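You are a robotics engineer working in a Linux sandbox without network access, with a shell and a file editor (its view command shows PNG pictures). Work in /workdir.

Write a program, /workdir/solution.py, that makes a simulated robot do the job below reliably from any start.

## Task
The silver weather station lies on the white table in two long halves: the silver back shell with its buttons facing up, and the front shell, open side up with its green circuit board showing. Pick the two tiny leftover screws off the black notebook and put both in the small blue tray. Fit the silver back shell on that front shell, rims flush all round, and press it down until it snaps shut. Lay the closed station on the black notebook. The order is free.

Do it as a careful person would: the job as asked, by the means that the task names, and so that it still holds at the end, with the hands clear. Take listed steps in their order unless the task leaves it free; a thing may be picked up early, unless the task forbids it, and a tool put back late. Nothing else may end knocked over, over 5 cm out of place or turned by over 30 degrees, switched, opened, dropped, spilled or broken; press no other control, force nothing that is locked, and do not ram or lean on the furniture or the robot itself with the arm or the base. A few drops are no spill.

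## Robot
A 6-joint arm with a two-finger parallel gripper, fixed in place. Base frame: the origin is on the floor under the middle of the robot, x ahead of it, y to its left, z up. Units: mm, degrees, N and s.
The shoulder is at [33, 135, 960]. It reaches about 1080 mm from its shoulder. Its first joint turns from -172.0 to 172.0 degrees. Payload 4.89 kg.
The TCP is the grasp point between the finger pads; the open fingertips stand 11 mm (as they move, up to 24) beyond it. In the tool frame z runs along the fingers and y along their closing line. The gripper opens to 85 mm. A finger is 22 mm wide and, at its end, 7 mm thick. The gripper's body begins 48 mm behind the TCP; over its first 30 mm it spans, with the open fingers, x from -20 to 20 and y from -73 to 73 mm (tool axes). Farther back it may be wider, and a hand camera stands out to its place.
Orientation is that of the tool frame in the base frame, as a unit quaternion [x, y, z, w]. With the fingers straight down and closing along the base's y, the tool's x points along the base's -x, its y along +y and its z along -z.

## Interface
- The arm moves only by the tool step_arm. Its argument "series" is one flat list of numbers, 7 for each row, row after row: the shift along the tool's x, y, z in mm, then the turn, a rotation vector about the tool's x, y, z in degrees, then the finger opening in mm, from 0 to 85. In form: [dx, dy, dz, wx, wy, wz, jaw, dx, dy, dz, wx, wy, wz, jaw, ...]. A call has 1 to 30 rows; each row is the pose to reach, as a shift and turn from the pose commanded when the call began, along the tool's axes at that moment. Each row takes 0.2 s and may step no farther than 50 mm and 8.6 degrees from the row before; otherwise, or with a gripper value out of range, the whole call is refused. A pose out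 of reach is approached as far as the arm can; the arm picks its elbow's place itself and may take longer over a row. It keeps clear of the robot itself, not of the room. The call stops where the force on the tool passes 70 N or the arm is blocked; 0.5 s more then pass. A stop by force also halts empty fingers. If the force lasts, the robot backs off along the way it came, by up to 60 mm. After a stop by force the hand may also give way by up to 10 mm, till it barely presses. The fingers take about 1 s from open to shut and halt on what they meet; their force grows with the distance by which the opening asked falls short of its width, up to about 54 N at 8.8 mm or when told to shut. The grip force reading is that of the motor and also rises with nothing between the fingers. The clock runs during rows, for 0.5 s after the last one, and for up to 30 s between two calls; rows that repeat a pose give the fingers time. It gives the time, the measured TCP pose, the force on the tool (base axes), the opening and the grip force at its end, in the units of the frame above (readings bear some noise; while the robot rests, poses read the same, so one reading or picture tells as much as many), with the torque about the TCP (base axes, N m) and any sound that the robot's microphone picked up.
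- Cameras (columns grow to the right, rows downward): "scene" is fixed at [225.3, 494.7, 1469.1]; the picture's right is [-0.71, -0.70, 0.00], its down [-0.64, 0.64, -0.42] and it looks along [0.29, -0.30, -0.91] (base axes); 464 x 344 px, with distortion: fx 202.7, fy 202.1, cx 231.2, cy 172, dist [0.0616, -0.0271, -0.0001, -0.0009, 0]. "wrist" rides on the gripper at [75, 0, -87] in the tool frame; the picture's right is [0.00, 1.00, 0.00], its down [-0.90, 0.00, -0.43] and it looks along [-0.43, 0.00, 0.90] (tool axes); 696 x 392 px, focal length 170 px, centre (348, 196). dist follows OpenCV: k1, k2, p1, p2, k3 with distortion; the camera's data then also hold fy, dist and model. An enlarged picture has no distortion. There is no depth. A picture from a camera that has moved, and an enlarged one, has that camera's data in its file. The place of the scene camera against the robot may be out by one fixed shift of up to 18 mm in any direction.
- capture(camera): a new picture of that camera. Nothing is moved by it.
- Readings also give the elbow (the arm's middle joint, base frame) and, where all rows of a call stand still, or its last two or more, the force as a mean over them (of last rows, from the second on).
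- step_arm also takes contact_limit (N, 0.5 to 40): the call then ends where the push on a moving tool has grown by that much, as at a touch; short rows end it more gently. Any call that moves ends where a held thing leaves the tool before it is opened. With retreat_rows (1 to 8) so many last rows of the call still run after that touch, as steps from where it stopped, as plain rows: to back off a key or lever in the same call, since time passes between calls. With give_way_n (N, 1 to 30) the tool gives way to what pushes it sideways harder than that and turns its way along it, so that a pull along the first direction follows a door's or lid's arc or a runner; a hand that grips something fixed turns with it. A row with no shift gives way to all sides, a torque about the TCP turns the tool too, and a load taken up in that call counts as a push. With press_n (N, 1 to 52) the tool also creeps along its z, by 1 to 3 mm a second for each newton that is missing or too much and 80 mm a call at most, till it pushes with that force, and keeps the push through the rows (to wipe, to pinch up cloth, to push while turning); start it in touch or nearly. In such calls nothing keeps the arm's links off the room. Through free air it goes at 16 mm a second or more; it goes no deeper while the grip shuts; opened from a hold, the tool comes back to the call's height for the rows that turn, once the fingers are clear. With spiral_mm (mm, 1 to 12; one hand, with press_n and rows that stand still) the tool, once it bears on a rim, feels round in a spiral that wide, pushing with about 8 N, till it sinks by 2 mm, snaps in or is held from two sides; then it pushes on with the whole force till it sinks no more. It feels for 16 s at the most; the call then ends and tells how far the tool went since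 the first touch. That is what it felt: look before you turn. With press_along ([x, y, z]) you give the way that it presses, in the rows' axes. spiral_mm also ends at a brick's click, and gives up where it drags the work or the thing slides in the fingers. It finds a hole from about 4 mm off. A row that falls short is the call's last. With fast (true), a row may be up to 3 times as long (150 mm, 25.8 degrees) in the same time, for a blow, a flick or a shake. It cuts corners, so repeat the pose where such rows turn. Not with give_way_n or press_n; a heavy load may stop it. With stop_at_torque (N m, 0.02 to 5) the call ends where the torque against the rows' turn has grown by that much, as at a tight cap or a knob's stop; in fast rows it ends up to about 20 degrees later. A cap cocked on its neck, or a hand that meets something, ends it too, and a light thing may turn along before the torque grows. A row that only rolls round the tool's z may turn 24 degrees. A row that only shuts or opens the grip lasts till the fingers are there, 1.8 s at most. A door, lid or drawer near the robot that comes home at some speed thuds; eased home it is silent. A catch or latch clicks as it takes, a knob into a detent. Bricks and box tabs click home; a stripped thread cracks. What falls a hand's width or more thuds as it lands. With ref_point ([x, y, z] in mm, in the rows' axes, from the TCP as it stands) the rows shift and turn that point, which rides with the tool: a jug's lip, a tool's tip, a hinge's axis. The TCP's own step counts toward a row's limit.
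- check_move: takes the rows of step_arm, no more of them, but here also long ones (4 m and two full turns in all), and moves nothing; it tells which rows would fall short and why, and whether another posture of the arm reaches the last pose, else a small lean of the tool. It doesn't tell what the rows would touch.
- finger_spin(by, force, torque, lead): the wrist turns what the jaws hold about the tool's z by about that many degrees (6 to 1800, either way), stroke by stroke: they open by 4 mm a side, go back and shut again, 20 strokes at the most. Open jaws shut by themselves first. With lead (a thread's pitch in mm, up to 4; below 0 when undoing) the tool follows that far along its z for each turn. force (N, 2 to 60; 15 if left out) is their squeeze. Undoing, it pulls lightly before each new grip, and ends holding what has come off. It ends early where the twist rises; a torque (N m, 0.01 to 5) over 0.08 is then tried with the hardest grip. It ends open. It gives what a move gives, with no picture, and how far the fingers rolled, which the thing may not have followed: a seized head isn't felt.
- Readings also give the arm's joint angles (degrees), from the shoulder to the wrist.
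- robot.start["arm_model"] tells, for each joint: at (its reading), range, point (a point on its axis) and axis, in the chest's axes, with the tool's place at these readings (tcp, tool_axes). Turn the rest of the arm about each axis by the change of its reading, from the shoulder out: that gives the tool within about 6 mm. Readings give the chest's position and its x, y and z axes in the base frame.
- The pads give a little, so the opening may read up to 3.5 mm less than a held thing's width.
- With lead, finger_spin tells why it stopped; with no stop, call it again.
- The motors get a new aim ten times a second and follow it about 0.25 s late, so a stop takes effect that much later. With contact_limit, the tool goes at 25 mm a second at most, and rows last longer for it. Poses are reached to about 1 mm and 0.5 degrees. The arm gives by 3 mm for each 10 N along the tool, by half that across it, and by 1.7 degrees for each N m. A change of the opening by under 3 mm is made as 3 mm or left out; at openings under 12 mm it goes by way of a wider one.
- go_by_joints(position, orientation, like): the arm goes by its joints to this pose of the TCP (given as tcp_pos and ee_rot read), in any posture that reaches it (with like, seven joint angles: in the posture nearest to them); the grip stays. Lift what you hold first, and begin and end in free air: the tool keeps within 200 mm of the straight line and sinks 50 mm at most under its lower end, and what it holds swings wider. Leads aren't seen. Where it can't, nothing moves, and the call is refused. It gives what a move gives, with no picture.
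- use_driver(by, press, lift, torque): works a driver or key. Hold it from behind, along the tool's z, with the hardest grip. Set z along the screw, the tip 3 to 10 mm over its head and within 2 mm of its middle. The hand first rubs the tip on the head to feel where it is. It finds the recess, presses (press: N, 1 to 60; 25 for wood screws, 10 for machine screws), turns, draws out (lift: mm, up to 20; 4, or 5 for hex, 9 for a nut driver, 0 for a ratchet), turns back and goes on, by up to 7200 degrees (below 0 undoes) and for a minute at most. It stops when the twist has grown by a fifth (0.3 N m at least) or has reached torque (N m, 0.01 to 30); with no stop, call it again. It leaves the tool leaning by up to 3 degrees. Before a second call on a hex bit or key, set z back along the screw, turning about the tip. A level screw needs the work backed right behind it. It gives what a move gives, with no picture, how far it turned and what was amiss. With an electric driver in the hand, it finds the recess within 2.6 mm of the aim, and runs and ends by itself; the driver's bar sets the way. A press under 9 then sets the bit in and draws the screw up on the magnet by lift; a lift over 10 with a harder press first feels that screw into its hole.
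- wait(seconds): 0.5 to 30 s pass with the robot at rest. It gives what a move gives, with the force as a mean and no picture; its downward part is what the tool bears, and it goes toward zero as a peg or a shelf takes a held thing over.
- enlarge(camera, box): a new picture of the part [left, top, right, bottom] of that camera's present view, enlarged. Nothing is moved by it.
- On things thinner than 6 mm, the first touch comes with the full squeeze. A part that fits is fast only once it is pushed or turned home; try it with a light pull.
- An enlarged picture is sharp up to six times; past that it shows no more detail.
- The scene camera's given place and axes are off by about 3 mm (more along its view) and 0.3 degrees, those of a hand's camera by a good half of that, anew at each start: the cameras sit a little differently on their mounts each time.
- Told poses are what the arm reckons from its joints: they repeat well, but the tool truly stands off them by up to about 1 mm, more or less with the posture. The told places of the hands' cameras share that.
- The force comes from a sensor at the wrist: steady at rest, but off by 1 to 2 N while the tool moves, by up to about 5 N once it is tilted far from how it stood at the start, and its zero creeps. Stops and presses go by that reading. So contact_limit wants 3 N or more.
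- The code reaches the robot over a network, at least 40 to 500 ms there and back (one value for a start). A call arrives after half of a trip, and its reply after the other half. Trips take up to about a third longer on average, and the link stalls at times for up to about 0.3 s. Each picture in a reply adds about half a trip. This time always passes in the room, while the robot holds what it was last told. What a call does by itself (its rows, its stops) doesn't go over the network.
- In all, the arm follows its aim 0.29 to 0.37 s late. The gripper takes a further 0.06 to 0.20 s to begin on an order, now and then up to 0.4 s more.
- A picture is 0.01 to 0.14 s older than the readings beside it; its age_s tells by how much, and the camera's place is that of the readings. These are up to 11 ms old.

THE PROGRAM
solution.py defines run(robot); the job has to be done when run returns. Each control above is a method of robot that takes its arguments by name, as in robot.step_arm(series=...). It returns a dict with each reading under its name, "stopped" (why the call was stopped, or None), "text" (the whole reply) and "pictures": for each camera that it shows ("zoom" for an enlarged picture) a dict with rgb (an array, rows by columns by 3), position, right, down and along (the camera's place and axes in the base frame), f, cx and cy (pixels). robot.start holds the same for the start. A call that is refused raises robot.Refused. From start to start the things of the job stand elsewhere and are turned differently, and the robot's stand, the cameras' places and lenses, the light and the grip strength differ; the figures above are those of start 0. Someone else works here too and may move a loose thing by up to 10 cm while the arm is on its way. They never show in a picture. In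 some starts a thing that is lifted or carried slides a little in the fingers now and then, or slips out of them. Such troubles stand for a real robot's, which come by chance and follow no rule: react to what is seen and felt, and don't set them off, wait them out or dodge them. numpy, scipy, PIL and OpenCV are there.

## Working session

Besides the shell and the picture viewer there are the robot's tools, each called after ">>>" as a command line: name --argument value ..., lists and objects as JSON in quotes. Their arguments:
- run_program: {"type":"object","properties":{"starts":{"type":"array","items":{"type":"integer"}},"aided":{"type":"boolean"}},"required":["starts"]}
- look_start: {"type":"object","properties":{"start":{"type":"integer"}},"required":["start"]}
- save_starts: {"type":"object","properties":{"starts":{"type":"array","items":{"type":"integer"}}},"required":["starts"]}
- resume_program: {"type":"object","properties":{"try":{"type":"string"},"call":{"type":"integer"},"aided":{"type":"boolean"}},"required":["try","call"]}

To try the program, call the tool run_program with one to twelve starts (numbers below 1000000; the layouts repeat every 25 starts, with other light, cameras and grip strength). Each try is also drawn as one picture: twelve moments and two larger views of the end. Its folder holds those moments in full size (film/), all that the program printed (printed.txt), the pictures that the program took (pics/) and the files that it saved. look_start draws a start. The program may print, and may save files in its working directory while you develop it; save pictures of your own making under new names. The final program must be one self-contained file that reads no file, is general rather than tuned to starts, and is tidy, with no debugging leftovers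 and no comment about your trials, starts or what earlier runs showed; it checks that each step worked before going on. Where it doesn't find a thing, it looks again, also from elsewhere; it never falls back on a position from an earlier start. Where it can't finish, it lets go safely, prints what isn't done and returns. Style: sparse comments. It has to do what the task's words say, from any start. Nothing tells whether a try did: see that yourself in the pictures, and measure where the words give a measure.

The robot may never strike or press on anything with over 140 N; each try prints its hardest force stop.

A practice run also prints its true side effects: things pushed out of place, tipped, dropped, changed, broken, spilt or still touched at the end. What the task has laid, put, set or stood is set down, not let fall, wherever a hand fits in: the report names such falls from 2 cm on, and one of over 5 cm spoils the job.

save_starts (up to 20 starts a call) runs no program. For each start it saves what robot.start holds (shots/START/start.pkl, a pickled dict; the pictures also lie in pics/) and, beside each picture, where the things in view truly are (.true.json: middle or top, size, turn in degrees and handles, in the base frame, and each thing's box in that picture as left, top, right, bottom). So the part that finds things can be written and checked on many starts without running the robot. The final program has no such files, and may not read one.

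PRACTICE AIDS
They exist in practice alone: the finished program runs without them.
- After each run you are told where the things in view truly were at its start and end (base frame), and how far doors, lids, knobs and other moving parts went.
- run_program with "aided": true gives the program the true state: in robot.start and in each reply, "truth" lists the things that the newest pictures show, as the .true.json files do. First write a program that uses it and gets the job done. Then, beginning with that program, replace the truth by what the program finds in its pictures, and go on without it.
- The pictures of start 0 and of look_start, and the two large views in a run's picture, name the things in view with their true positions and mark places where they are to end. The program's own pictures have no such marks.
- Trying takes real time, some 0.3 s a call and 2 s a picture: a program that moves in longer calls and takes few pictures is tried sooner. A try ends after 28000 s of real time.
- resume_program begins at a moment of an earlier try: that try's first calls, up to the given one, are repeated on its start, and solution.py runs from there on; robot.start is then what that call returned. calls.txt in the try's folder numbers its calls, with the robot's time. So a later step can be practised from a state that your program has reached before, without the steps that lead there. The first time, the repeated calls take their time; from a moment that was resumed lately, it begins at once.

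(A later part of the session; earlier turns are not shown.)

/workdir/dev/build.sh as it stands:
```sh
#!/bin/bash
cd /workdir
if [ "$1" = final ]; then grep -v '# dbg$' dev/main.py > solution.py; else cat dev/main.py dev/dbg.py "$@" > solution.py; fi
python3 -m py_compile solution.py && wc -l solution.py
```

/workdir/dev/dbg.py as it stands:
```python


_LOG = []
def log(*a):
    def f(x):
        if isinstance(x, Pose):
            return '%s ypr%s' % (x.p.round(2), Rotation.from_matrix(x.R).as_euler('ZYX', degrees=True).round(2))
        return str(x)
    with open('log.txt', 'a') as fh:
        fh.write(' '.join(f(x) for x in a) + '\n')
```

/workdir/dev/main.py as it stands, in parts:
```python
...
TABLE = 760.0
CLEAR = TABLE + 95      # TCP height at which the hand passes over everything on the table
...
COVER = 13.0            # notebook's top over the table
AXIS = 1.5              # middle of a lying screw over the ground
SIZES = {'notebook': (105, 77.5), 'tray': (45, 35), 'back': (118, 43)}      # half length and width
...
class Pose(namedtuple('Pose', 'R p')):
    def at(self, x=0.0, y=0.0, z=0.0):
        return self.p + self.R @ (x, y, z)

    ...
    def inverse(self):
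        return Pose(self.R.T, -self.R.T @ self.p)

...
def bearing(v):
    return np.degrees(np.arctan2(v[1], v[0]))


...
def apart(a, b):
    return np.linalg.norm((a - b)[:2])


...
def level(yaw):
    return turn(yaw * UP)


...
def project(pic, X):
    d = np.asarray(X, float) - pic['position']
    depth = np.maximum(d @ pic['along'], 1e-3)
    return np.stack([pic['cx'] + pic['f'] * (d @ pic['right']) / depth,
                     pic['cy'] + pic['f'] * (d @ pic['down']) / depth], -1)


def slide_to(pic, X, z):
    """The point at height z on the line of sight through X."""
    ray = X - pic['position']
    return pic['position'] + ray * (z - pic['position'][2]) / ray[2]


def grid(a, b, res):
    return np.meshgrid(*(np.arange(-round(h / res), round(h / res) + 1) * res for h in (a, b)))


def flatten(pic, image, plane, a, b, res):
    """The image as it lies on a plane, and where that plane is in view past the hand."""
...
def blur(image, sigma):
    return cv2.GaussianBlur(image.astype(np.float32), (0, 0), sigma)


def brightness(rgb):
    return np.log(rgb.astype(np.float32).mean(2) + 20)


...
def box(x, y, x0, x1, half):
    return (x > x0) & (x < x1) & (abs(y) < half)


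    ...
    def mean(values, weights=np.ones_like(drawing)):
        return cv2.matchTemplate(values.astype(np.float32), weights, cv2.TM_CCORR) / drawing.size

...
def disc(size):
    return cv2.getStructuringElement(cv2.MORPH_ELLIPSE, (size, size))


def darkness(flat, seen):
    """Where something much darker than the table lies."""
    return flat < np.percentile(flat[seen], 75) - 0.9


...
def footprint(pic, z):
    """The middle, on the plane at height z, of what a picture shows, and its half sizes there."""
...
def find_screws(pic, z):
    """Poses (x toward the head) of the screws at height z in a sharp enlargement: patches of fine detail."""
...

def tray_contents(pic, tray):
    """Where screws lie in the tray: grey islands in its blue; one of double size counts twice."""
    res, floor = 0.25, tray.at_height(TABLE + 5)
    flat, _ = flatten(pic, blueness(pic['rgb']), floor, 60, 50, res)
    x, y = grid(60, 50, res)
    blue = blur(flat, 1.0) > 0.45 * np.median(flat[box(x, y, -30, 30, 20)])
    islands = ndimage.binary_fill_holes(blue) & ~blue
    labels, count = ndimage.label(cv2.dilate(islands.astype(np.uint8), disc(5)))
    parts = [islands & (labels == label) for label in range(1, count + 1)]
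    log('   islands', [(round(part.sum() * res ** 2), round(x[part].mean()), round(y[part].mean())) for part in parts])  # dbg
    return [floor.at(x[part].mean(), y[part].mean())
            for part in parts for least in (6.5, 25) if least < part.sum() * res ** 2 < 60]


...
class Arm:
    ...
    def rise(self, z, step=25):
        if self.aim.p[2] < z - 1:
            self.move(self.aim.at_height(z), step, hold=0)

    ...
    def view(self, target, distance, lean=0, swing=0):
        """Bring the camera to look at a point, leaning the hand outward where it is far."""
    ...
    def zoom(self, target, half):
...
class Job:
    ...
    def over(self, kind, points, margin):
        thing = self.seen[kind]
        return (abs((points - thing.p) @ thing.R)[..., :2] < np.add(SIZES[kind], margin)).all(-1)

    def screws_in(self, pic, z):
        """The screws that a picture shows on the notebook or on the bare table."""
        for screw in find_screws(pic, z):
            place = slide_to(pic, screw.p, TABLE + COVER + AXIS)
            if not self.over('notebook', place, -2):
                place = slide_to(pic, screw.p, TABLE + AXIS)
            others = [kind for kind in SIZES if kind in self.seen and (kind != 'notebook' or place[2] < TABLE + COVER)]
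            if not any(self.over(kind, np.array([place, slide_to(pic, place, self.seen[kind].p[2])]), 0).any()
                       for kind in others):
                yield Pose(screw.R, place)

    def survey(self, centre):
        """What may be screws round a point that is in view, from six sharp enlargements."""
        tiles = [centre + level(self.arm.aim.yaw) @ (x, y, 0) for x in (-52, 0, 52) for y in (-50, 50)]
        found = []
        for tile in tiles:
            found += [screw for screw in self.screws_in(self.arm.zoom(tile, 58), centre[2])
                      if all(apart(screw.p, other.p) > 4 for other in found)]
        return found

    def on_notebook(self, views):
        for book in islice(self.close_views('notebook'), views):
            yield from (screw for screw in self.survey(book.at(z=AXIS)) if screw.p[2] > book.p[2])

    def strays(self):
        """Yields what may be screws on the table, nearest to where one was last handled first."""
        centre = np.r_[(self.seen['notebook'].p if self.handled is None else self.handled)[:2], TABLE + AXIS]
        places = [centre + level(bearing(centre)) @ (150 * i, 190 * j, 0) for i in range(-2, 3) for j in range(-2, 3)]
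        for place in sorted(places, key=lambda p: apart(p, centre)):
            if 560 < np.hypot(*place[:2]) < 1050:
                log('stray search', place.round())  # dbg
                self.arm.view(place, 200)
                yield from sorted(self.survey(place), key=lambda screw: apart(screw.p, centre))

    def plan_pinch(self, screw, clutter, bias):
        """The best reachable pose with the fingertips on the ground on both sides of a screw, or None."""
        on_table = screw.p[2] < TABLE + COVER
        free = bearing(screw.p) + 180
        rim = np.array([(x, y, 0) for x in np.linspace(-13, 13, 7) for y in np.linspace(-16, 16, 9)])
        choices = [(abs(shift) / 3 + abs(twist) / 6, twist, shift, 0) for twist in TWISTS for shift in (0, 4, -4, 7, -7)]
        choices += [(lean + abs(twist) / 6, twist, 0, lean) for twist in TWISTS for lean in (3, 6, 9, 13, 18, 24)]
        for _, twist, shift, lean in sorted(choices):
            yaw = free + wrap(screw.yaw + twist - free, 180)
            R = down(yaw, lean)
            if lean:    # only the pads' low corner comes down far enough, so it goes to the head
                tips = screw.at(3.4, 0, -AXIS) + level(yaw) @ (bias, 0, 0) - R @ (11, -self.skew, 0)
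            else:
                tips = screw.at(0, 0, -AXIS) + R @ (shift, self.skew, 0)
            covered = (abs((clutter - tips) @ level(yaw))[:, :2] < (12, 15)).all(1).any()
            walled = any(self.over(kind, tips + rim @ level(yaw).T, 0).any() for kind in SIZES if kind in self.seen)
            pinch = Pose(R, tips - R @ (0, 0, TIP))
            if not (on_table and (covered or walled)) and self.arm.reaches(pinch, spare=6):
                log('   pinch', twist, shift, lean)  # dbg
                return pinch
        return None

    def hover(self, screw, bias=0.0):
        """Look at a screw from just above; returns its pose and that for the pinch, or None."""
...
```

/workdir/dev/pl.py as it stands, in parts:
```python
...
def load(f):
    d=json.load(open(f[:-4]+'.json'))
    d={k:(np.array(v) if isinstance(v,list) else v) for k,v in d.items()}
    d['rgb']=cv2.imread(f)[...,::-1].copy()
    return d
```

```bash
cd /workdir && cat dev/pl.py dev/y1.py; ls runs/024*/ runs/025*/ runs/026*/ runs/027*/ | head -80
```

```text
import json,numpy as np,cv2,sys
sys.path.insert(0,'/workdir/dev')
src=open('/workdir/dev/main.py').read()
exec(src)
def log(*a): pass
def load(f):
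    d=json.load(open(f[:-4]+'.json'))
    d={k:(np.array(v) if isinstance(v,list) else v) for k,v in d.items()}
    d['rgb']=cv2.imread(f)[...,::-1].copy()
    return d

import pickle
def run(robot):
    job = Job(robot); arm = job.arm
    job.locate('front') if False else None
    data = []
    def shoot(label, place):
        for swing, halves in ((0, (58, 87, 150)), (50, (58,))):
            try: arm.view(place.p, 200, swing=swing)
            except Trouble: continue
            for half in halves: data.append((label + ' far%d' % half, arm.zoom(place.p, half), place.p, place.yaw))
        for dy in (50, 0):
            free = bearing(place.p) + 180
            R = down(free + wrap(place.yaw + dy - free, 180))
            arm.travel(Pose(R, place.p - R @ (9, 0, TIP + 20)), jaw=30)
            data.append((label + ' hover', arm.zoom(place.p, 58), place.p, place.yaw))
        pickle.dump(data, open('data.pkl', 'wb'))
    def put(place):
        free = bearing(place.p) + 180
        R = down(free + wrap(place.yaw - free, 180))
        arm.rise(TABLE + 36 + TIP, step=8)
        arm.move(Pose(R, place.p).at_height(TABLE + 36 + TIP), step=15)
        arm.move(Pose(R, place.p + (TIP + 6) * UP), step=8)
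        arm.touch(12, force=3)
        arm.move(arm.aim.moved(0.8 * UP), hold=0)
        arm.grip(14)
        arm.rise(CLEAR)
        return Pose(level(place.yaw), place.p)
    tray = job.find('tray')
    arm.view(tray.p, 200)
    pic = arm.capture()
    flat, seen = flatten(pic, brightness(pic['rgb']), tray.at_height(TABLE + 1), 160, 160, 1)
    x, y = grid(160, 160, 1)
    thin = (cv2.morphologyEx(flat, cv2.MORPH_BLACKHAT, disc(9)) > 0.4) & seen & (np.hypot(x, y) > 85) & (cv2.medianBlur(flat, 5) < 9) & (blur(flat, 10) > np.median(flat) - 0.2)
    P = tray.p + x[thin][:, None] * tray.R[:, 0] + y[thin][:, None] * tray.R[:, 1]
    P = P[(P[:, 0] + P[:, 1]) / 1.414 > 780]
    cord = None
    if len(P) > 20:
        c = P[np.argmin(np.linalg.norm(P[:, :2] - (33, 135), axis=1))]
        Q = P[np.linalg.norm(P - c, axis=1) < 14]
        c = Q.mean(0); d = np.linalg.svd(Q - c)[2][0]
        cord = Pose(level(bearing(d)), np.r_[c[:2], TABLE + 1.5]); log('cord', cord)
    screw = job.screw_on_notebook(True)
    book = job.seen['notebook']
    if book.R[0, 0] > 0: book = book @ Pose(level(180), np.zeros(3))
    on = lambda x, y, a, z=1.5: book @ Pose(level(a), np.array([x, y, z]))
    for chain in ([('free', on(20, -115, 20, -11.5)), ('edge', on(-20, -91, 90, -11.5)), ('cord', cord and cord @ Pose(level(15), np.array([0, 3.5, 0])))],
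                  [('margin', on(0, -72, 10)), ('letters', on(47, 5, 35))]):
        for label, place in chain:
            if place is None: continue
            try:
                job.pick_screw(screw)
                screw = put(place)
                shoot(label, screw)
                screw = job.hover(screw) or Pose(level(arm.aim.yaw), screw.p)
            except Trouble as why:
                log(label, why); job.let_go(); break
        screw = job.screw_on_notebook(True)
        if not screw: break
runs/024_start12/:
calls.txt
data.pkl
film
film.png
log.txt
pics
printed.txt
solution.py

runs/024_start15/:
calls.txt
data.pkl
film
film.png
log.txt
pics
printed.txt
solution.py

runs/024_start17/:
calls.txt
data.pkl
film
film.png
log.txt
pics
printed.txt
solution.py

runs/024_start3/:
calls.txt
data.pkl
film
film.png
log.txt
pics
printed.txt
solution.py

runs/024_start8/:
calls.txt
data.pkl
film
film.png
log.txt
pics
printed.txt
solution.py

runs/025_start0/:
calls.txt
film
film.png
log.txt
pics
printed.txt
solution.py

runs/025_start12/:
calls.txt
film
film.png
log.txt
pics
printed.txt
solution.py

runs/025_start17/:
calls.txt
film
film.png
log.txt
pics
printed.txt
solution.py

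runs/026_start17/:
calls.txt
film
```

```bash
cd /workdir && cat > dev/pol.py <<'EOF'
exec(open('/workdir/dev/pl.py').read())
import pickle,glob
def feats(pic,s):
    flat,seen=flatten(pic,brightness(pic['rgb']),s,9,9,0.16)
    x,y=grid(9,9,0.16)
    core=box(x,y,-4,4,1.2)
    ring=(np.hypot(x,y)>6)&seen
    g=np.median(flat[ring])
    return 'ground %.2f (%.0f)  mean %+.2f  p90 %+.2f p10 %+.2f'%(g,np.exp(g)-20,flat[core].mean()-g,np.percentile(flat[core],90)-g,np.percentile(flat[core],10)-g)
for f in sorted(glob.glob('runs/024*/data.pkl')):
    for label,pic,p,yaw in pickle.load(open(f,'rb')):
        if 'far87' in label or 'far150' in label: continue
        for s in find_screws(pic,p[2]):
            if apart(s.p,p)<10: print(f[5:16],label.ljust(16),feats(pic,s))
print()
for d in sorted(glob.glob('runs/028*')):
    for f in sorted(glob.glob(d+'/pics/*zoom.png')):
        pic=load(f)
        for s in find_screws(pic,761.5): print(f[5:],s.p.round(),feats(pic,s))
EOF
python3 dev/pol.py
```

```text
024_start12 free far58       ground 5.25 (171)  mean -0.20  p90 +0.06 p10 -0.50
024_start12 free far58       ground 5.32 (185)  mean -0.28  p90 -0.03 p10 -0.58
024_start12 free hover       ground 5.25 (171)  mean -0.17  p90 +0.16 p10 -0.52
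024_start12 free hover       ground 5.30 (181)  mean -0.24  p90 -0.00 p10 -0.49
024_start12 edge far58       ground 5.28 (177)  mean -0.27  p90 +0.03 p10 -0.63
024_start12 edge far58       ground 5.26 (173)  mean -0.28  p90 +0.01 p10 -0.65
024_start12 edge hover       ground 5.21 (163)  mean -0.24  p90 +0.07 p10 -0.82
024_start12 edge hover       ground 5.13 (149)  mean -0.30  p90 +0.06 p10 -0.74
024_start12 cord far58       ground 5.35 (191)  mean -0.31  p90 -0.09 p10 -0.58
024_start12 cord far58       ground 5.26 (173)  mean -0.35  p90 -0.14 p10 -0.63
024_start12 cord hover       ground 5.15 (152)  mean -0.10  p90 +0.21 p10 -0.43
024_start12 cord hover       ground 5.28 (177)  mean -0.17  p90 +0.16 p10 -0.47
024_start15 free far58       ground 5.12 (147)  mean -0.21  p90 +0.04 p10 -0.45
024_start15 free far58       ground 5.11 (145)  mean -0.27  p90 -0.06 p10 -0.50
024_start15 free hover       ground 5.12 (148)  mean -0.15  p90 +0.15 p10 -0.50
024_start15 free hover       ground 5.20 (161)  mean -0.10  p90 +0.29 p10 -0.38
024_start15 edge far58       ground 5.12 (147)  mean -0.23  p90 -0.06 p10 -0.50
024_start15 edge far58       ground 5.18 (157)  mean -0.27  p90 -0.07 p10 -0.56
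024_start15 edge hover       ground 5.02 (131)  mean -0.11  p90 +0.16 p10 -0.51
024_start15 edge hover       ground 5.03 (133)  mean -0.15  p90 +0.15 p10 -0.47
024_start15 cord far58       ground 5.07 (139)  mean -0.30  p90 -0.08 p10 -0.55
024_start15 cord far58       ground 5.17 (155)  mean -0.32  p90 -0.14 p10 -0.54
024_start15 cord hover       ground 5.03 (133)  mean -0.09  p90 +0.25 p10 -0.39
024_start15 cord hover       ground 5.19 (160)  mean -0.17  p90 +0.15 p10 -0.42
024_start15 margin far58     ground 4.19 (46)  mean +0.44  p90 +1.05 p10 -0.22
024_start15 margin far58     ground 4.14 (43)  mean +0.40  p90 +0.98 p10 -0.23
024_start15 margin hover     ground 4.17 (45)  mean +0.43  p90 +1.01 p10 -0.26
024_start15 margin hover     ground 4.26 (51)  mean +0.52  p90 +1.14 p10 -0.21
024_start17 free far58       ground 5.21 (164)  mean -0.18  p90 +0.14 p10 -0.48
024_start17 free far58       ground 5.20 (160)  mean -0.21  p90 +0.01 p10 -0.50
024_start17 free hover       ground 5.05 (137)  mean -0.07  p90 +0.22 p10 -0.34
024_start17 free hover       ground 5.19 (160)  mean -0.20  p90 +0.02 p10 -0.48
024_start17 margin far58     ground 4.24 (50)  mean +0.55  p90 +1.05 p10 -0.17
024_start17 margin far58     ground 4.35 (57)  mean +0.45  p90 +0.99 p10 -0.22
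024_start17 margin hover     ground 4.27 (51)  mean +0.71  p90 +1.22 p10 +0.06
024_start17 margin hover     ground 4.29 (53)  mean +0.56  p90 +1.11 p10 -0.19
024_start17 letters far58    ground 4.28 (52)  mean +0.54  p90 +1.04 p10 -0.04
024_start17 letters far58    ground 4.36 (58)  mean +0.46  p90 +1.04 p10 -0.16
024_start17 letters hover    ground 4.29 (53)  mean +0.50  p90 +0.96 p10 -0.14
024_start17 letters hover    ground 4.38 (60)  mean +0.40  p90 +0.95 p10 -0.35
024_start3/ free far58       ground 5.04 (135)  mean -0.22  p90 -0.02 p10 -0.47
024_start3/ free far58       ground 5.14 (151)  mean -0.27  p90 -0.07 p10 -0.50
024_start3/ free hover       ground 5.20 (162)  mean -0.11  p90 +0.15 p10 -0.42
024_start3/ free hover       ground 5.22 (166)  mean -0.16  p90 +0.07 p10 -0.36
024_start3/ edge far58       ground 5.11 (145)  mean -0.23  p90 -0.02 p10 -0.51
024_start3/ edge far58       ground 5.13 (149)  mean -0.27  p90 -0.06 p10 -0.55
024_start3/ edge hover       ground 5.10 (144)  mean -0.21  p90 +0.06 p10 -0.64
024_start3/ edge hover       ground 5.16 (155)  mean -0.19  p90 +0.10 p10 -0.55
024_start3/ margin far58     ground 4.37 (59)  mean +0.59  p90 +1.00 p10 -0.07
024_start3/ margin far58     ground 4.35 (57)  mean +0.48  p90 +0.93 p10 -0.26
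024_start3/ margin hover     ground 4.33 (56)  mean +0.67  p90 +1.05 p10 +0.00
024_start3/ margin hover     ground 4.41 (62)  mean +0.57  p90 +1.03 p10 -0.16
024_start3/ letters far58    ground 4.46 (67)  mean +0.58  p90 +0.94 p10 +0.03
024_start3/ letters far58    ground 4.55 (74)  mean +0.51  p90 +0.92 p10 -0.04
024_start3/ letters hover    ground 4.55 (74)  mean +0.52  p90 +0.85 p10 +0.07
024_start3/ letters hover    ground 4.45 (65)  mean +0.54  p90 +0.93 p10 -0.01
024_start8/ free far58       ground 5.31 (183)  mean -0.18  p90 +0.10 p10 -0.42
024_start8/ free far58       ground 5.36 (193)  mean -0.22  p90 +0.00 p10 -0.46
024_start8/ free hover       ground 5.40 (201)  mean -0.11  p90 +0.11 p10 -0.35
024_start8/ free hover       ground 5.44 (210)  mean -0.22  p90 -0.02 p10 -0.50
024_start8/ edge far58       ground 5.38 (197)  mean -0.24  p90 +0.05 p10 -0.60
024_start8/ edge far58       ground 5.45 (214)  mean -0.28  p90 +0.01 p10 -0.63
024_start8/ edge hover       ground 5.27 (175)  mean -0.19  p90 +0.15 p10 -0.79
024_start8/ edge hover       ground 5.39 (199)  mean -0.26  p90 +0.12 p10 -0.71
024_start8/ margin far58     ground 4.36 (58)  mean +0.56  p90 +1.09 p10 -0.20
024_start8/ margin far58     ground 4.53 (73)  mean +0.48  p90 +1.02 p10 -0.27
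024_start8/ margin hover     ground 4.48 (68)  mean +0.57  p90 +1.09 p10 -0.02
024_start8/ margin hover     ground 4.46 (67)  mean +0.51  p90 +1.05 p10 -0.25
024_start8/ letters far58    ground 4.58 (77)  mean +0.49  p90 +1.01 p10 -0.17
024_start8/ letters far58    ground 4.57 (76)  mean +0.45  p90 +1.04 p10 -0.26
024_start8/ letters hover    ground 4.59 (79)  mean +0.49  p90 +0.96 p10 -0.13
024_start8/ letters hover    ground 4.53 (73)  mean +0.48  p90 +0.97 p10 -0.21

028_start3/pics/013_zoom.png [359. 696. 762.] ground 3.94 (32)  mean +0.77  p90 +0.95 p10 +0.59
028_start3/pics/013_zoom.png [378. 714. 762.] ground 4.01 (35)  mean +0.82  p90 +0.97 p10 +0.63
028_start3/pics/013_zoom.png [369. 705. 762.] ground 3.97 (33)  mean +0.84  p90 +0.96 p10 +0.72
028_start3/pics/060_zoom.png [760. 312. 762.] ground 4.24 (50)  mean +0.45  p90 +0.97 p10 -0.16
028_start3/pics/074_zoom.png [671. 264. 762.] ground 4.18 (46)  mean -0.07  p90 +0.23 p10 -0.35
028_start3/pics/074_zoom.png [664. 272. 762.] ground 4.20 (47)  mean -0.04  p90 +0.27 p10 -0.26
028_start3/pics/074_zoom.png [658. 278. 762.] ground 4.19 (46)  mean -0.01  p90 +0.29 p10 -0.30
028_start3/pics/074_zoom.png [652. 284. 762.] ground 4.17 (44)  mean -0.01  p90 +0.33 p10 -0.30
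028_start3/pics/075_zoom.png [733. 200. 762.] ground 4.57 (76)  mean -0.13  p90 +0.06 p10 -0.50
028_start3/pics/075_zoom.png [669. 267. 762.] ground 4.22 (48)  mean -0.03  p90 +0.28 p10 -0.31
028_start3/pics/075_zoom.png [664. 272. 762.] ground 4.22 (48)  mean +0.03  p90 +0.34 p10 -0.24
028_start3/pics/075_zoom.png [658. 278. 762.] ground 4.20 (47)  mean -0.04  p90 +0.24 p10 -0.27
028_start3/pics/106_zoom.png [982. 484. 762.] ground 3.91 (30)  mean +0.73  p90 +0.89 p10 +0.47
028_start3/pics/106_zoom.png [968. 496. 762.] ground 3.91 (30)  mean +0.75  p90 +0.92 p10 +0.52
028_start3/pics/106_zoom.png [958. 504. 762.] ground 3.92 (30)  mean +0.77  p90 +0.93 p10 +0.54
028_start3/pics/150_zoom.png [538. 968. 762.] ground 4.20 (47)  mean +0.27  p90 +0.39 p10 +0.12
028_start3/pics/159_zoom.png [369. 730. 762.] ground 4.25 (50)  mean +0.71  p90 +0.91 p10 +0.35
028_start3/pics/159_zoom.png [361. 721. 762.] ground 4.26 (51)  mean +0.70  p90 +0.89 p10 +0.39
028_start3/pics/159_zoom.png [351. 712. 762.] ground 4.24 (50)  mean +0.62  p90 +0.90 p10 +0.21
028_start3/pics/161_zoom.png [359. 720. 762.] ground 4.17 (45)  mean +0.66  p90 +0.88 p10 +0.31
028_start3/pics/161_zoom.png [351. 712. 762.] ground 4.15 (44)  mean +0.61  p90 +0.90 p10 +0.20
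028_start3/pics/161_zoom.png [342. 703. 762.] ground 4.14 (43)  mean +0.65  p90 +0.90 p10 +0.17
028_start8/pics/020_zoom.png [321. 660. 762.] ground 4.17 (44)  mean +0.63  p90 +1.03 p10 +0.11
028_start8/pics/020_zoom.png [311. 651. 762.] ground 4.17 (45)  mean +0.78  p90 +1.06 p10 +0.26
028_start8/pics/020_zoom.png [330. 670. 762.] ground 4.21 (47)  mean +0.72  p90 +1.01 p10 +0.32
028_start8/pics/020_zoom.png [339. 679. 762.] ground 4.25 (50)  mean +0.74  p90 +1.06 p10 +0.22
028_start8/pics/021_zoom.png [321. 660. 762.] ground 4.14 (43)  mean +0.64  p90 +1.05 p10 +0.13
028_start8/pics/021_zoom.png [312. 651. 762.] ground 4.14 (43)  mean +0.81  p90 +1.10 p10 +0.25
028_start8/pics/021_zoom.png [330. 670. 762.] ground 4.16 (44)  mean +0.76  p90 +1.06 p10 +0.36
028_start8/pics/021_zoom.png [339. 679. 762.] ground 4.21 (47)  mean +0.77  p90 +1.09 p10 +0.25
028_start8/pics/049_zoom.png [634. 278. 762.] ground 4.55 (75)  mean +0.33  p90 +0.98 p10 -0.35
028_start8/pics/051_zoom.png [611. 242. 762.] ground 5.14 (151)  mean -0.52  p90 +0.11 p10 -1.07
028_start8/pics/051_zoom.png [605. 248. 762.] ground 5.16 (154)  mean -0.52  p90 +0.08 p10 -1.10
028_start8/pics/051_zoom.png [599. 254. 762.] ground 5.14 (150)  mean -0.48  p90 +0.09 p10 -1.05
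028_start8/pics/051_zoom.png [593. 260. 762.] ground 5.01 (129)  mean -0.32  p90 +0.23 p10 -0.94
028_start8/pics/051_zoom.png [576. 277. 762.] ground 4.45 (65)  mean +0.42  p90 +0.83 p10 -0.24
028_start8/pics/058_zoom.png [940. 431. 762.] ground 4.29 (53)  mean +0.63  p90 +0.93 p10 +0.18
028_start8/pics/058_zoom.png [930. 441. 762.] ground 4.28 (52)  mean +0.70  p90 +0.94 p10 +0.30
028_start8/pics/060_zoom.png [941. 431. 762.] ground 4.27 (51)  mean +0.65  p90 +0.94 p10 +0.22
028_start8/pics/083_zoom.png [725. 281. 762.] ground 4.51 (71)  mean +0.40  p90 +0.94 p10 -0.28
028_start8/pics/088_zoom.png [676. 180. 762.] ground 4.38 (60)  mean +0.16  p90 +0.75 p10 -0.34
028_start8/pics/088_zoom.png [670. 186. 762.] ground 4.46 (67)  mean +0.01  p90 +0.64 p10 -0.46
028_start8/pics/088_zoom.png [664. 192. 762.] ground 4.43 (64)  mean +0.02  p90 +0.70 p10 -0.44
028_start8/pics/088_zoom.png [657. 198. 762.] ground 4.56 (75)  mean -0.09  p90 +0.57 p10 -0.58
028_start8/pics/088_zoom.png [652. 204. 762.] ground 4.48 (68)  mean -0.05  p90 +0.68 p10 -0.48
028_start8/pics/088_zoom.png [646. 210. 762.] ground 4.51 (71)  mean -0.03  p90 +0.63 p10 -0.48
028_start8/pics/088_zoom.png [640. 216. 762.] ground 4.54 (73)  mean +0.03  p90 +0.63 p10 -0.36
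028_start8/pics/097_zoom.png [469. 506. 761.] ground 4.38 (60)  mean +0.79  p90 +1.04 p10 +0.65
028_start8/pics/188_zoom.png [320. 691. 762.] ground 4.47 (68)  mean +0.57  p90 +0.88 p10 -0.13
028_start8/pics/188_zoom.png [311. 682. 762.] ground 4.50 (70)  mean +0.54  p90 +0.85 p10 -0.12
028_start8/pics/204_zoom.png [333. 699. 762.] ground 4.42 (63)  mean +0.65  p90 +0.94 p10 +0.03
028_start8/pics/204_zoom.png [324. 690. 762.] ground 4.45 (65)  mean +0.61  p90 +0.91 p10 +0.04
028_start8/pics/204_zoom.png [315. 681. 762.] ground 4.44 (65)  mean +0.51  p90 +0.92 p10 -0.13
028_start8/pics/204_zoom.png [306. 672. 762.] ground 4.41 (63)  mean +0.58  p90 +0.92 p10 -0.04
028_start8/pics/205_zoom.png [333. 699. 762.] ground 4.47 (67)  mean +0.65  p90 +0.95 p10 +0.03
028_start8/pics/205_zoom.png [324. 690. 762.] ground 4.50 (70)  mean +0.62  p90 +0.91 p10 +0.06
028_start8/pics/205_zoom.png [314. 681. 762.] ground 4.49 (69)  mean +0.51  p90 +0.93 p10 -0.13
028_start8/pics/205_zoom.png [305. 672. 762.] ground 4.47 (67)  mean +0.60  p90 +0.93 p10 -0.04
```

```bash
cd /workdir && cp dev/main.py dev/main_v3pre.py && python3 - <<'EOF'
import re
s=open('dev/main.py').read()
old=s[s.index('    def screws_in(self, pic, z):'):s.index('    def survey(self, centre):')]
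new='''    def screws_in(self, pic, z):
        """The screws that a picture shows: light ones on the notebook, dark ones on the bare table."""
        book = self.seen['notebook']
        for screw in find_screws(pic, z):
            place = slide_to(pic, screw.p, TABLE + COVER + AXIS)
            others = [kind for kind in SIZES if kind in self.seen]
            if on_spiral(book, place):
                continue
            if self.over('notebook', place, -2):
                others.remove('notebook')
                likely = lightness(pic, screw) > 0.2
            else:
                place = slide_to(pic, screw.p, TABLE + AXIS)
                likely = lightness(pic, screw) < 0.05
            if likely and not any(self.over(kind, np.array([place, slide_to(pic, place, self.seen[kind].p[2])]), 0).any()
                                  for kind in others):
                yield Pose(screw.R, place)

'''
s=s.replace(old,new)
old=s[s.index('def tray_contents(pic, tray):'):s.index('def tray_contents(pic, tray):')+len('def tray_contents(pic, tray):')]
new='''def lightness(pic, screw):
    """How much lighter a screw is than the ground round it."""
    flat, _ = flatten(pic, brightness(pic['rgb']), screw, 9, 9, 0.2)
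    x, y = grid(9, 9, 0.2)
    return flat[box(x, y, -4, 4, 1.2)].mean() - np.median(flat[np.hypot(x, y) > 6])


def on_spiral(book, place):
    """Whether a point lies on the wire loops along the notebook's near edge."""
    x, y, _ = book.inverse().at(*place)
    return abs(x) < 108 and 66 < -y * np.sign(book.R[:, 1] @ book.p) < 90


'''+old
s=s.replace(old,new)
old=s[s.index('    def strays(self):'):s.index('    def plan_pinch')]
new='''    def strays(self):
        """Yields what may be screws on the table beside the way to the tray, nearest to the last one handled first."""
        way = np.linspace(self.seen['notebook'].p, self.seen['tray'].p, 8)
        centre = np.r_[(way[0] if self.handled is None else self.handled)[:2], TABLE + AXIS]
        places = [centre + level(bearing(centre)) @ (150 * i, 190 * j, 0) for i in range(-3, 4) for j in range(-3, 4)]
        for place in sorted(places, key=lambda p: apart(p, centre)):
            if min(apart(place, p) for p in way) < 250 and 560 < np.hypot(*place[:2]) < 1050:
                log('stray search', place.round())  # dbg
                self.arm.view(place, 200)
                yield from sorted(self.survey(place), key=lambda screw: apart(screw.p, centre))

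'''
s=s.replace(old,new)
open('dev/main.py','w').write(s)
EOF
awk 'length>120 && !/# dbg$/ {print FILENAME": "FNR": "length}' dev/main.py; dev/build.sh dev/y5.py
```

```text
dev/main.py: 701: 121
dev/main.py: 734: 121
930 solution.py
```

>>> run_program --starts '[3,8,15]' --aided true

```text
start 3: the program ran to its end; ended at 108 s after 137 calls; force stops 0; side effects: none; picture: runs/029_start3/film.png
truly, at the start (base frame, mm): screw tray middle [569.0, 701.0, 768.0], turned -22.0 degrees; silver weather station middle [530.0, 530.0, 767.0], turned -45.0 degrees; notebook middle [714.0, 318.0, 766.0], turned 45.0 degrees
truly, at the end (base frame, mm): screw tray middle [569.0, 701.0, 768.0], turned -22.0 degrees; silver weather station middle [530.0, 530.0, 767.0], turned -45.0 degrees; notebook middle [714.0, 318.0, 766.0], turned 45.0 degrees; weather station stand middle [568.0, 956.0, 789.0], turned -89.0 degrees; cross-head screwdriver middle [413.0, 901.0, 769.0], turned -25.0 degrees; sensor channel switch middle [389.0, 1060.0, 789.0], slid to 0.0 (shut 0.0, open 16.0); grey station front shell middle [720.0, 944.0, 784.0], turned -83.0 degrees; outdoor sensor middle [389.0, 1075.0, 773.0], turned -37.0 degrees; silver station back shell middle [318.0, 743.0, 770.0], turned -45.0 degrees; grey station back shell middle [745.0, 932.0, 769.0], turned -78.0 degrees; sensor cover middle [360.0, 1097.0, 786.0], turned -37.0 degrees; silver station battery cover middle [268.0, 793.0, 779.0], turned -45.0 degrees; probe lead middle [541.0, 1190.0, 761.0]; grey station battery cover middle [838.0, 755.0, 762.0], turned -109.0 degrees; toffee bag middle [881.0, 858.0, 769.0]; battery tester middle [180.0, 1121.0, 771.0], turned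 -51.0 degrees
truly, parts that move: silver station alarm button slides from 0 (shut) to 1 (open) mm: -0 at the start, -0 to -0 on the way, -0 at the end; silver station hour button slides from 0 (shut) to 1 (open) mm: -0 at the start, -0 to -0 on the way, -0 at the end; silver station unit button slides from 0 (shut) to 1 (open) mm: -0 at the start, -0 to -0 on the way, -0 at the end; silver station channel button slides from 0 (shut) to 1 (open) mm: -0 at the start, -0 to -0 on the way, -0 at the end; charger start button slides from 0 (shut) to 1 (open) mm: -0 at the start, -0 to -0 on the way, -0 at the end; silver station talk button slides from 0 (shut) to 1 (open) mm: -0 at the start, -0 to -0 on the way, -0 at the end; charger second slot spring slides from 0 (shut) to 2 (open) mm: -0 at the start, -0 to -0 on the way, -0 at the end; charger first slot spring slides from 0 (shut) to 2 (open) mm: -0 at the start, -0 to -0 on the way, -0 at the end

start 8: the program ran to its end; ended at 112 s after 122 calls; force stops 0; side effects: none; picture: runs/029_start8/film.png
truly, at the start (base frame, mm): screw tray middle [813.0, 581.0, 768.0], turned 27.0 degrees; silver weather station middle [495.0, 495.0, 767.0], turned -45.0 degrees; notebook middle [679.0, 283.0, 766.0], turned 45.0 degrees; silver station back shell middle [283.0, 707.0, 770.0], turned -45.0 degrees; silver station battery cover middle [232.0, 758.0, 779.0], turned -45.0 degrees; cross-head screwdriver middle [378.0, 866.0, 769.0], turned -25.0 degrees
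truly, at the end (base frame, mm): screw tray middle [813.0, 581.0, 768.0], turned 27.0 degrees; silver weather station middle [495.0, 495.0, 767.0], turned -45.0 degrees; notebook middle [679.0, 283.0, 766.0], turned 45.0 degrees; silver station talk button middle [579.0, 411.0, 768.0], slid to -0.0 (shut 0.0, open 1.0); stand cord middle [794.0, 501.0, 765.0]
truly, parts that move: silver station channel button slides from 0 (shut) to 1 (open) mm: -0 at the start, -0 to -0 on the way, -0 at the end; charger start button slides from 0 (shut) to 1 (open) mm: -0 at the start, -0 to -0 on the way, -0 at the end; silver station alarm button slides from 0 (shut) to 1 (open) mm: -0 at the start, -0 to -0 on the way, -0 at the end; silver station hour button slides from 0 (shut) to 1 (open) mm: -0 at the start, -0 to -0 on the way, -0 at the end; silver station unit button slides from 0 (shut) to 1 (open) mm: -0 at the start, -0 to -0 on the way, -0 at the end; grey station talk button slides from 0 (shut) to 1 (open) mm: -0 at the start, -0 to -0 on the way, -0 at the end; silver station talk button slides from 0 (shut) to 1 (open) mm: -0 at the start, -0 to -0 on the way, -0 at the end; charger second slot spring slides from 0 (shut) to 2 (open) mm: -0 at the start, -0 to -0 on the way, -0 at the end

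start 15: the program ran to its end; ended at 137 s after 113 calls; force stops 0; side effects: none; picture: runs/029_start15/film.png
truly, at the start (base frame, mm): screw tray middle [730.0, 553.0, 768.0], turned -86.0 degrees; silver weather station middle [530.0, 531.0, 767.0], turned -45.0 degrees; notebook middle [714.0, 318.0, 766.0], turned 45.0 degrees
truly, at the end (base frame, mm): screw tray middle [730.0, 553.0, 768.0], turned -86.0 degrees; silver weather station middle [530.0, 531.0, 767.0], turned -45.0 degrees; notebook middle [714.0, 318.0, 766.0], turned 45.0 degrees; silver station talk button middle [614.0, 447.0, 768.0], slid to -0.0 (shut 0.0, open 1.0)
truly, parts that move: silver station alarm button slides from 0 (shut) to 1 (open) mm: -0 at the start, -0 to -0 on the way, -0 at the end; silver station hour button slides from 0 (shut) to 1 (open) mm: -0 at the start, -0 to -0 on the way, -0 at the end; silver station unit button slides from 0 (shut) to 1 (open) mm: -0 at the start, -0 to -0 on the way, -0 at the end; silver station channel button slides from 0 (shut) to 1 (open) mm: -0 at the start, -0 to -0 on the way, -0 at the end; charger start button slides from 0 (shut) to 1 (open) mm: -0 at the start, -0 to -0 on the way, -0 at the end; silver station talk button slides from 0 (shut) to 1 (open) mm: -0 at the start, -0 to -0 on the way, -0 at the end; charger second slot spring slides from 0 (shut) to 2 (open) mm: -0 at the start, -0 to -0 on the way, -0 at the end; charger first slot spring slides from 0 (shut) to 2 (open) mm: -0 at the start, -0 to -0 on the way, -0 at the end
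```

```bash
cd /workdir && for d in runs/029*; do echo $d; grep -E "CAND|stray" $d/log.txt | cut -c1-120; done
```

```text
runs/029_start15
stray search [721. 436. 762.]
stray search [593. 359. 762.]
CAND [664.39 318.81 774.5 ] ypr[-119.46    0.      0.  ]
stray search [849. 514. 762.]
stray search [623. 599. 762.]
stray search [819. 274. 762.]
CAND [758.25 312.2  774.5 ] ypr[57.77  0.    0.  ]
stray search [691. 196. 762.]
stray search [494. 521. 762.]
stray search [751. 676. 762.]
stray search [948. 351. 762.]
stray search [563. 118. 762.]
runs/029_start3
stray search [641. 512. 762.]
stray search [524. 418. 762.]
stray search [758. 606. 762.]
stray search [760. 364. 762.]
CAND [758.21 314.33 774.5 ] ypr[-119.03    0.      0.  ]
stray search [522. 660. 762.]
stray search [877. 457. 762.]
stray search [405. 567. 762.]
stray search [642. 270. 762.]
stray search [640. 754. 762.]
stray search [404. 809. 762.]
stray search [878. 215. 762.]
stray search [761. 122. 762.]
stray search [521. 903. 762.]
runs/029_start8
stray search [747. 431. 762.]
stray search [617. 356. 762.]
CAND [630.79 281.96 774.5 ] ypr[-117.95    0.      0.  ]
stray search [876. 506. 762.]
stray search [841. 266. 762.]
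stray search [652. 595. 762.]
stray search [781. 670. 762.]
stray search [712. 191. 762.]
CAND [722.07 275.06 774.5 ] ypr[59.6  0.   0. ]
stray search [522. 520. 762.]
stray search [971. 341. 762.]
stray search [487. 281. 762.]
stray search [582. 116. 762.]
```

```bash
cd /workdir && cat > dev/t1.py <<'EOF'
exec(open('/workdir/dev/pl.py').read())
import glob
def log(*a): print(*a)
P=np.array([665,320,774.5])
tiles=[]
for f in sorted(glob.glob('runs/029_start3/pics/*zoom.png')):
    pic=load(f); u,v=project(pic,P)
    h,w=pic['rgb'].shape[:2]
    if 0<u<w and 0<v<h:
        print(f,u,v,pic['f'],w,h)
        for z in (761.5,774.5): print([ (s.p.round(),round(lightness(pic,s),2)) for s in find_screws(pic,z)])
        tiles.append(pic['rgb'][...,::-1])
cv2.imwrite('pics/a.png',np.vstack(tiles))
EOF
python3 dev/t1.py
```

```text
runs/029_start3/pics/095_zoom.png 301.2148541785133 166.69399263797933 1021.2 696 392
   blob 8.6 x 5.7 area 28 [661.8 272.1 761.5]
[(array([662., 272., 762.]), np.float32(-0.04))]
[]
```

View /workdir/pics/a.png

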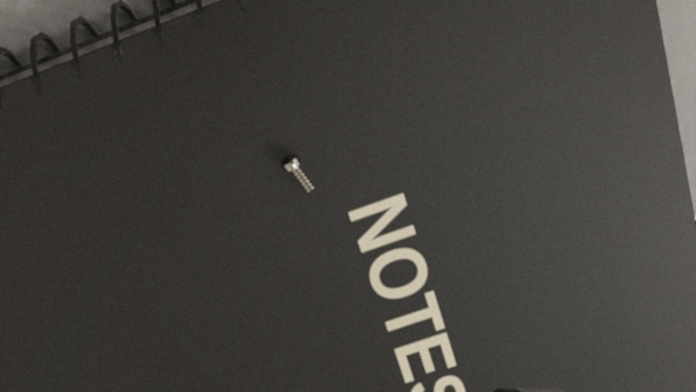

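```bash
cd /workdir && cat > dev/t2.py <<'EOF'
exec(open('/workdir/dev/pl.py').read())
def dbg(pic,z):
    res = 0.16
    plane, a, b = footprint(pic, z)
    flat, seen = flatten(pic, brightness(pic['rgb']), plane, a, b, res)
    x, y = grid(a, b, res)
    flat = blur(flat, 0.6)
    detail = cv2.morphologyEx(flat, cv2.MORPH_CLOSE, disc(9)) - cv2.morphologyEx(flat, cv2.MORPH_OPEN, disc(9))
    grain = cv2.medianBlur(np.uint8(np.minimum(detail * 1000, 255)), 81) / 1000
    rough = np.uint8(blur(detail, 2) > 1.5 * grain + 0.03)
    r0=rough.copy()
    if z < TABLE + 3:
        rough[cv2.dilate(np.uint8(darkness(blur(flat, 3), seen)), disc(11)) > 0] = 0
    rough = cv2.morphologyEx(cv2.morphologyEx(rough, cv2.MORPH_CLOSE, disc(5)), cv2.MORPH_OPEN, disc(11))
    labels, _ = ndimage.label(rough)
    for label, part in enumerate(ndimage.find_objects(labels), 1):
        patch = labels[part] == label
        points = np.c_[x[part][patch], y[part][patch]]
        axes = np.linalg.svd(points - points.mean(0), full_matrices=False)[2]
        spread = points @ axes.T
        if patch.sum()*res**2>5: print(plane.at(*points.mean(0)).round(), 'area %.1f'%(patch.sum()*res**2), np.ptp(spread,axis=0).round(1), seen[part].all())
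    g=lambda a,lo,hi: np.uint8(np.clip((a-lo)/(hi-lo),0,1)*255)
    return np.vstack([np.hstack([g(flat,3.5,5.5),g(detail,0,0.6)]),np.hstack([r0*255,rough*255])])
if __name__=='__main__':
    cv2.imwrite('pics/a.png',dbg(load(sys.argv[1]),float(sys.argv[2])))
EOF
python3 dev/t2.py runs/029_start3/pics/095_zoom.png 774.5
```

```text
[643. 402. 774.] area 23.1 [10.4  2.1] False
[665. 318. 774.] area 12.2 [4.  3.8] True
[668. 263. 774.] area 40.0 [15.   4.1] False
[653. 277. 774.] area 95.8 [27.6  8.3] False
[667. 258. 774.] area 11.0 [6.1 2.1] False
[661. 264. 774.] area 7.7 [4.1 2.3] True
```

View /workdir/pics/a.png

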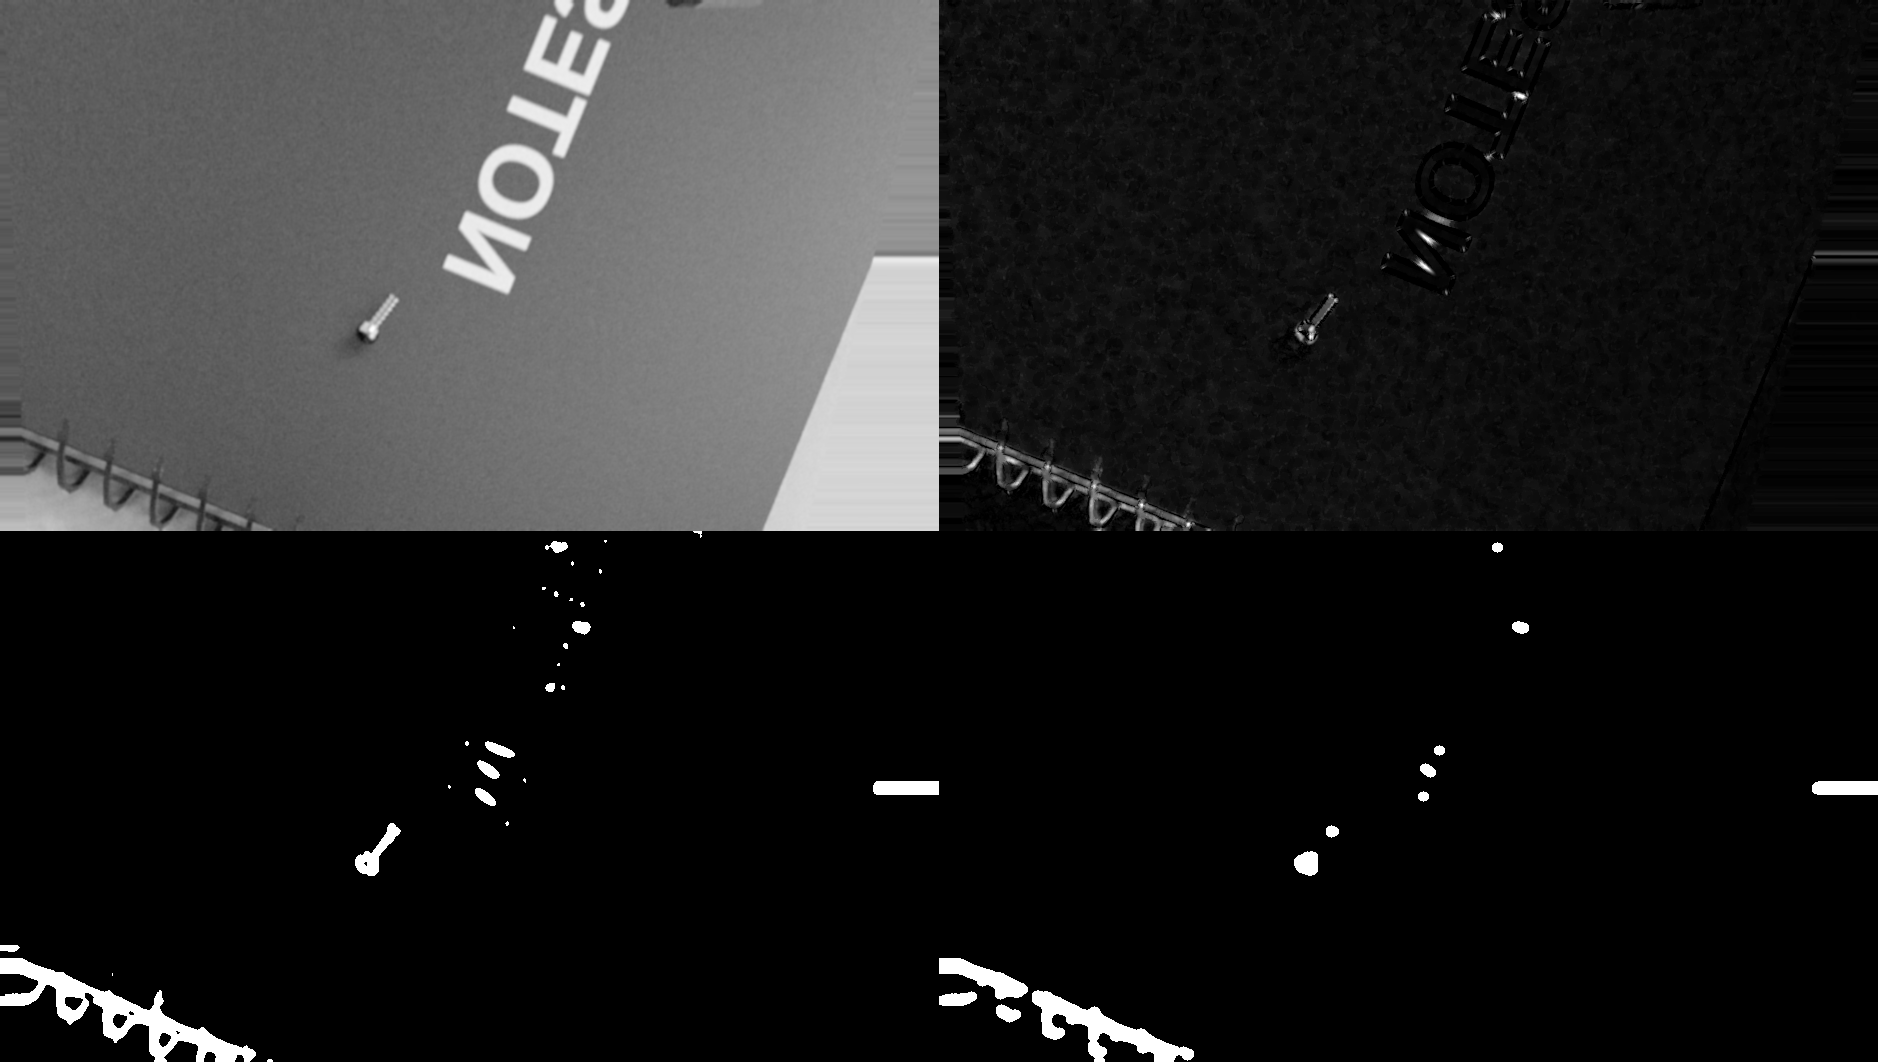

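```bash
cd /workdir && python3 - <<'EOF'
import json,glob,collections
for r in sorted(set(d[5:8] for d in glob.glob('runs/0*'))):
    c=collections.Counter(round(json.load(open(f))['f']) for f in glob.glob('runs/%s*/pics/*zoom.json'%r))
    print(r,len(glob.glob('runs/%s*'%r)),sum(n for f,n in c.items() if f>900),sorted(c.items())[-4:])
EOF
```

```text
002 1 0 []
004 1 3 [(257, 3), (556, 6), (1021, 3)]
005 1 3 [(513, 1), (1021, 3)]
006 1 10 [(445, 1), (654, 1), (658, 1), (1021, 10)]
007 1 0 [(733, 7), (740, 37)]
008 1 0 [(494, 6), (590, 6), (592, 5), (740, 2)]
009 1 0 [(590, 8), (592, 2), (733, 1), (740, 1)]
010 1 0 []
011 1 0 [(491, 3), (494, 51), (590, 15), (592, 3)]
012 12 12 [(454, 11), (456, 13), (538, 12), (1021, 12)]
013 1 4 [(785, 2), (790, 3), (1011, 1), (1021, 3)]
014 1 40 [(395, 1), (1011, 11), (1021, 29)]
015 1 39 [(395, 3), (1011, 13), (1021, 21), (1481, 5)]
016 2 161 [(395, 4), (1011, 63), (1021, 98)]
017 2 118 [(395, 8), (1011, 38), (1021, 80)]
018 6 22 [(785, 20), (790, 12), (1011, 10), (1021, 12)]
019 1 0 [(590, 6), (592, 1)]
020 1 6 [(590, 1), (592, 1), (1011, 2), (1021, 4)]
021 1 0 [(491, 11), (494, 59), (590, 26), (592, 12)]
022 6 20 [(733, 4), (740, 24), (1011, 6), (1021, 14)]
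023 8 30 [(654, 12), (658, 17), (1011, 7), (1021, 23)]
024 5 127 [(395, 38), (681, 18), (1011, 46), (1021, 81)]
025 3 152 [(590, 7), (592, 2), (1011, 57), (1021, 95)]
026 1 99 [(1011, 5), (1021, 14), (1481, 80)]
027 2 122 [(590, 3), (592, 3), (1011, 50), (1021, 72)]
028 2 210 [(590, 5), (592, 1), (1011, 73), (1021, 137)]
029 3 204 [(590, 4), (592, 5), (1011, 64), (1021, 140)]
```

```bash
cd /workdir && cat > dev/y6.py <<'EOF'

import pickle
def run(robot):
    job = Job(robot); arm = job.arm
    found = list(job.on_notebook(2))
    book = job.seen['notebook']
    log('BOOK', book)
    for s in found: log('CAND', s, book.inverse().at(*s.p).round(1))
    done = []
    for s in found:
        if all(apart(s.p, d) > 8 for d in done):
            done.append(s.p)
            log('HOVER', (job.hover(s) or [None])[0])
    pickle.dump((tuple(book), [s.p for s in found]), open('data.pkl', 'wb'))
    arm.rise(CLEAR)
EOF
dev/build.sh dev/y6.py
```

```text
919 solution.py
```

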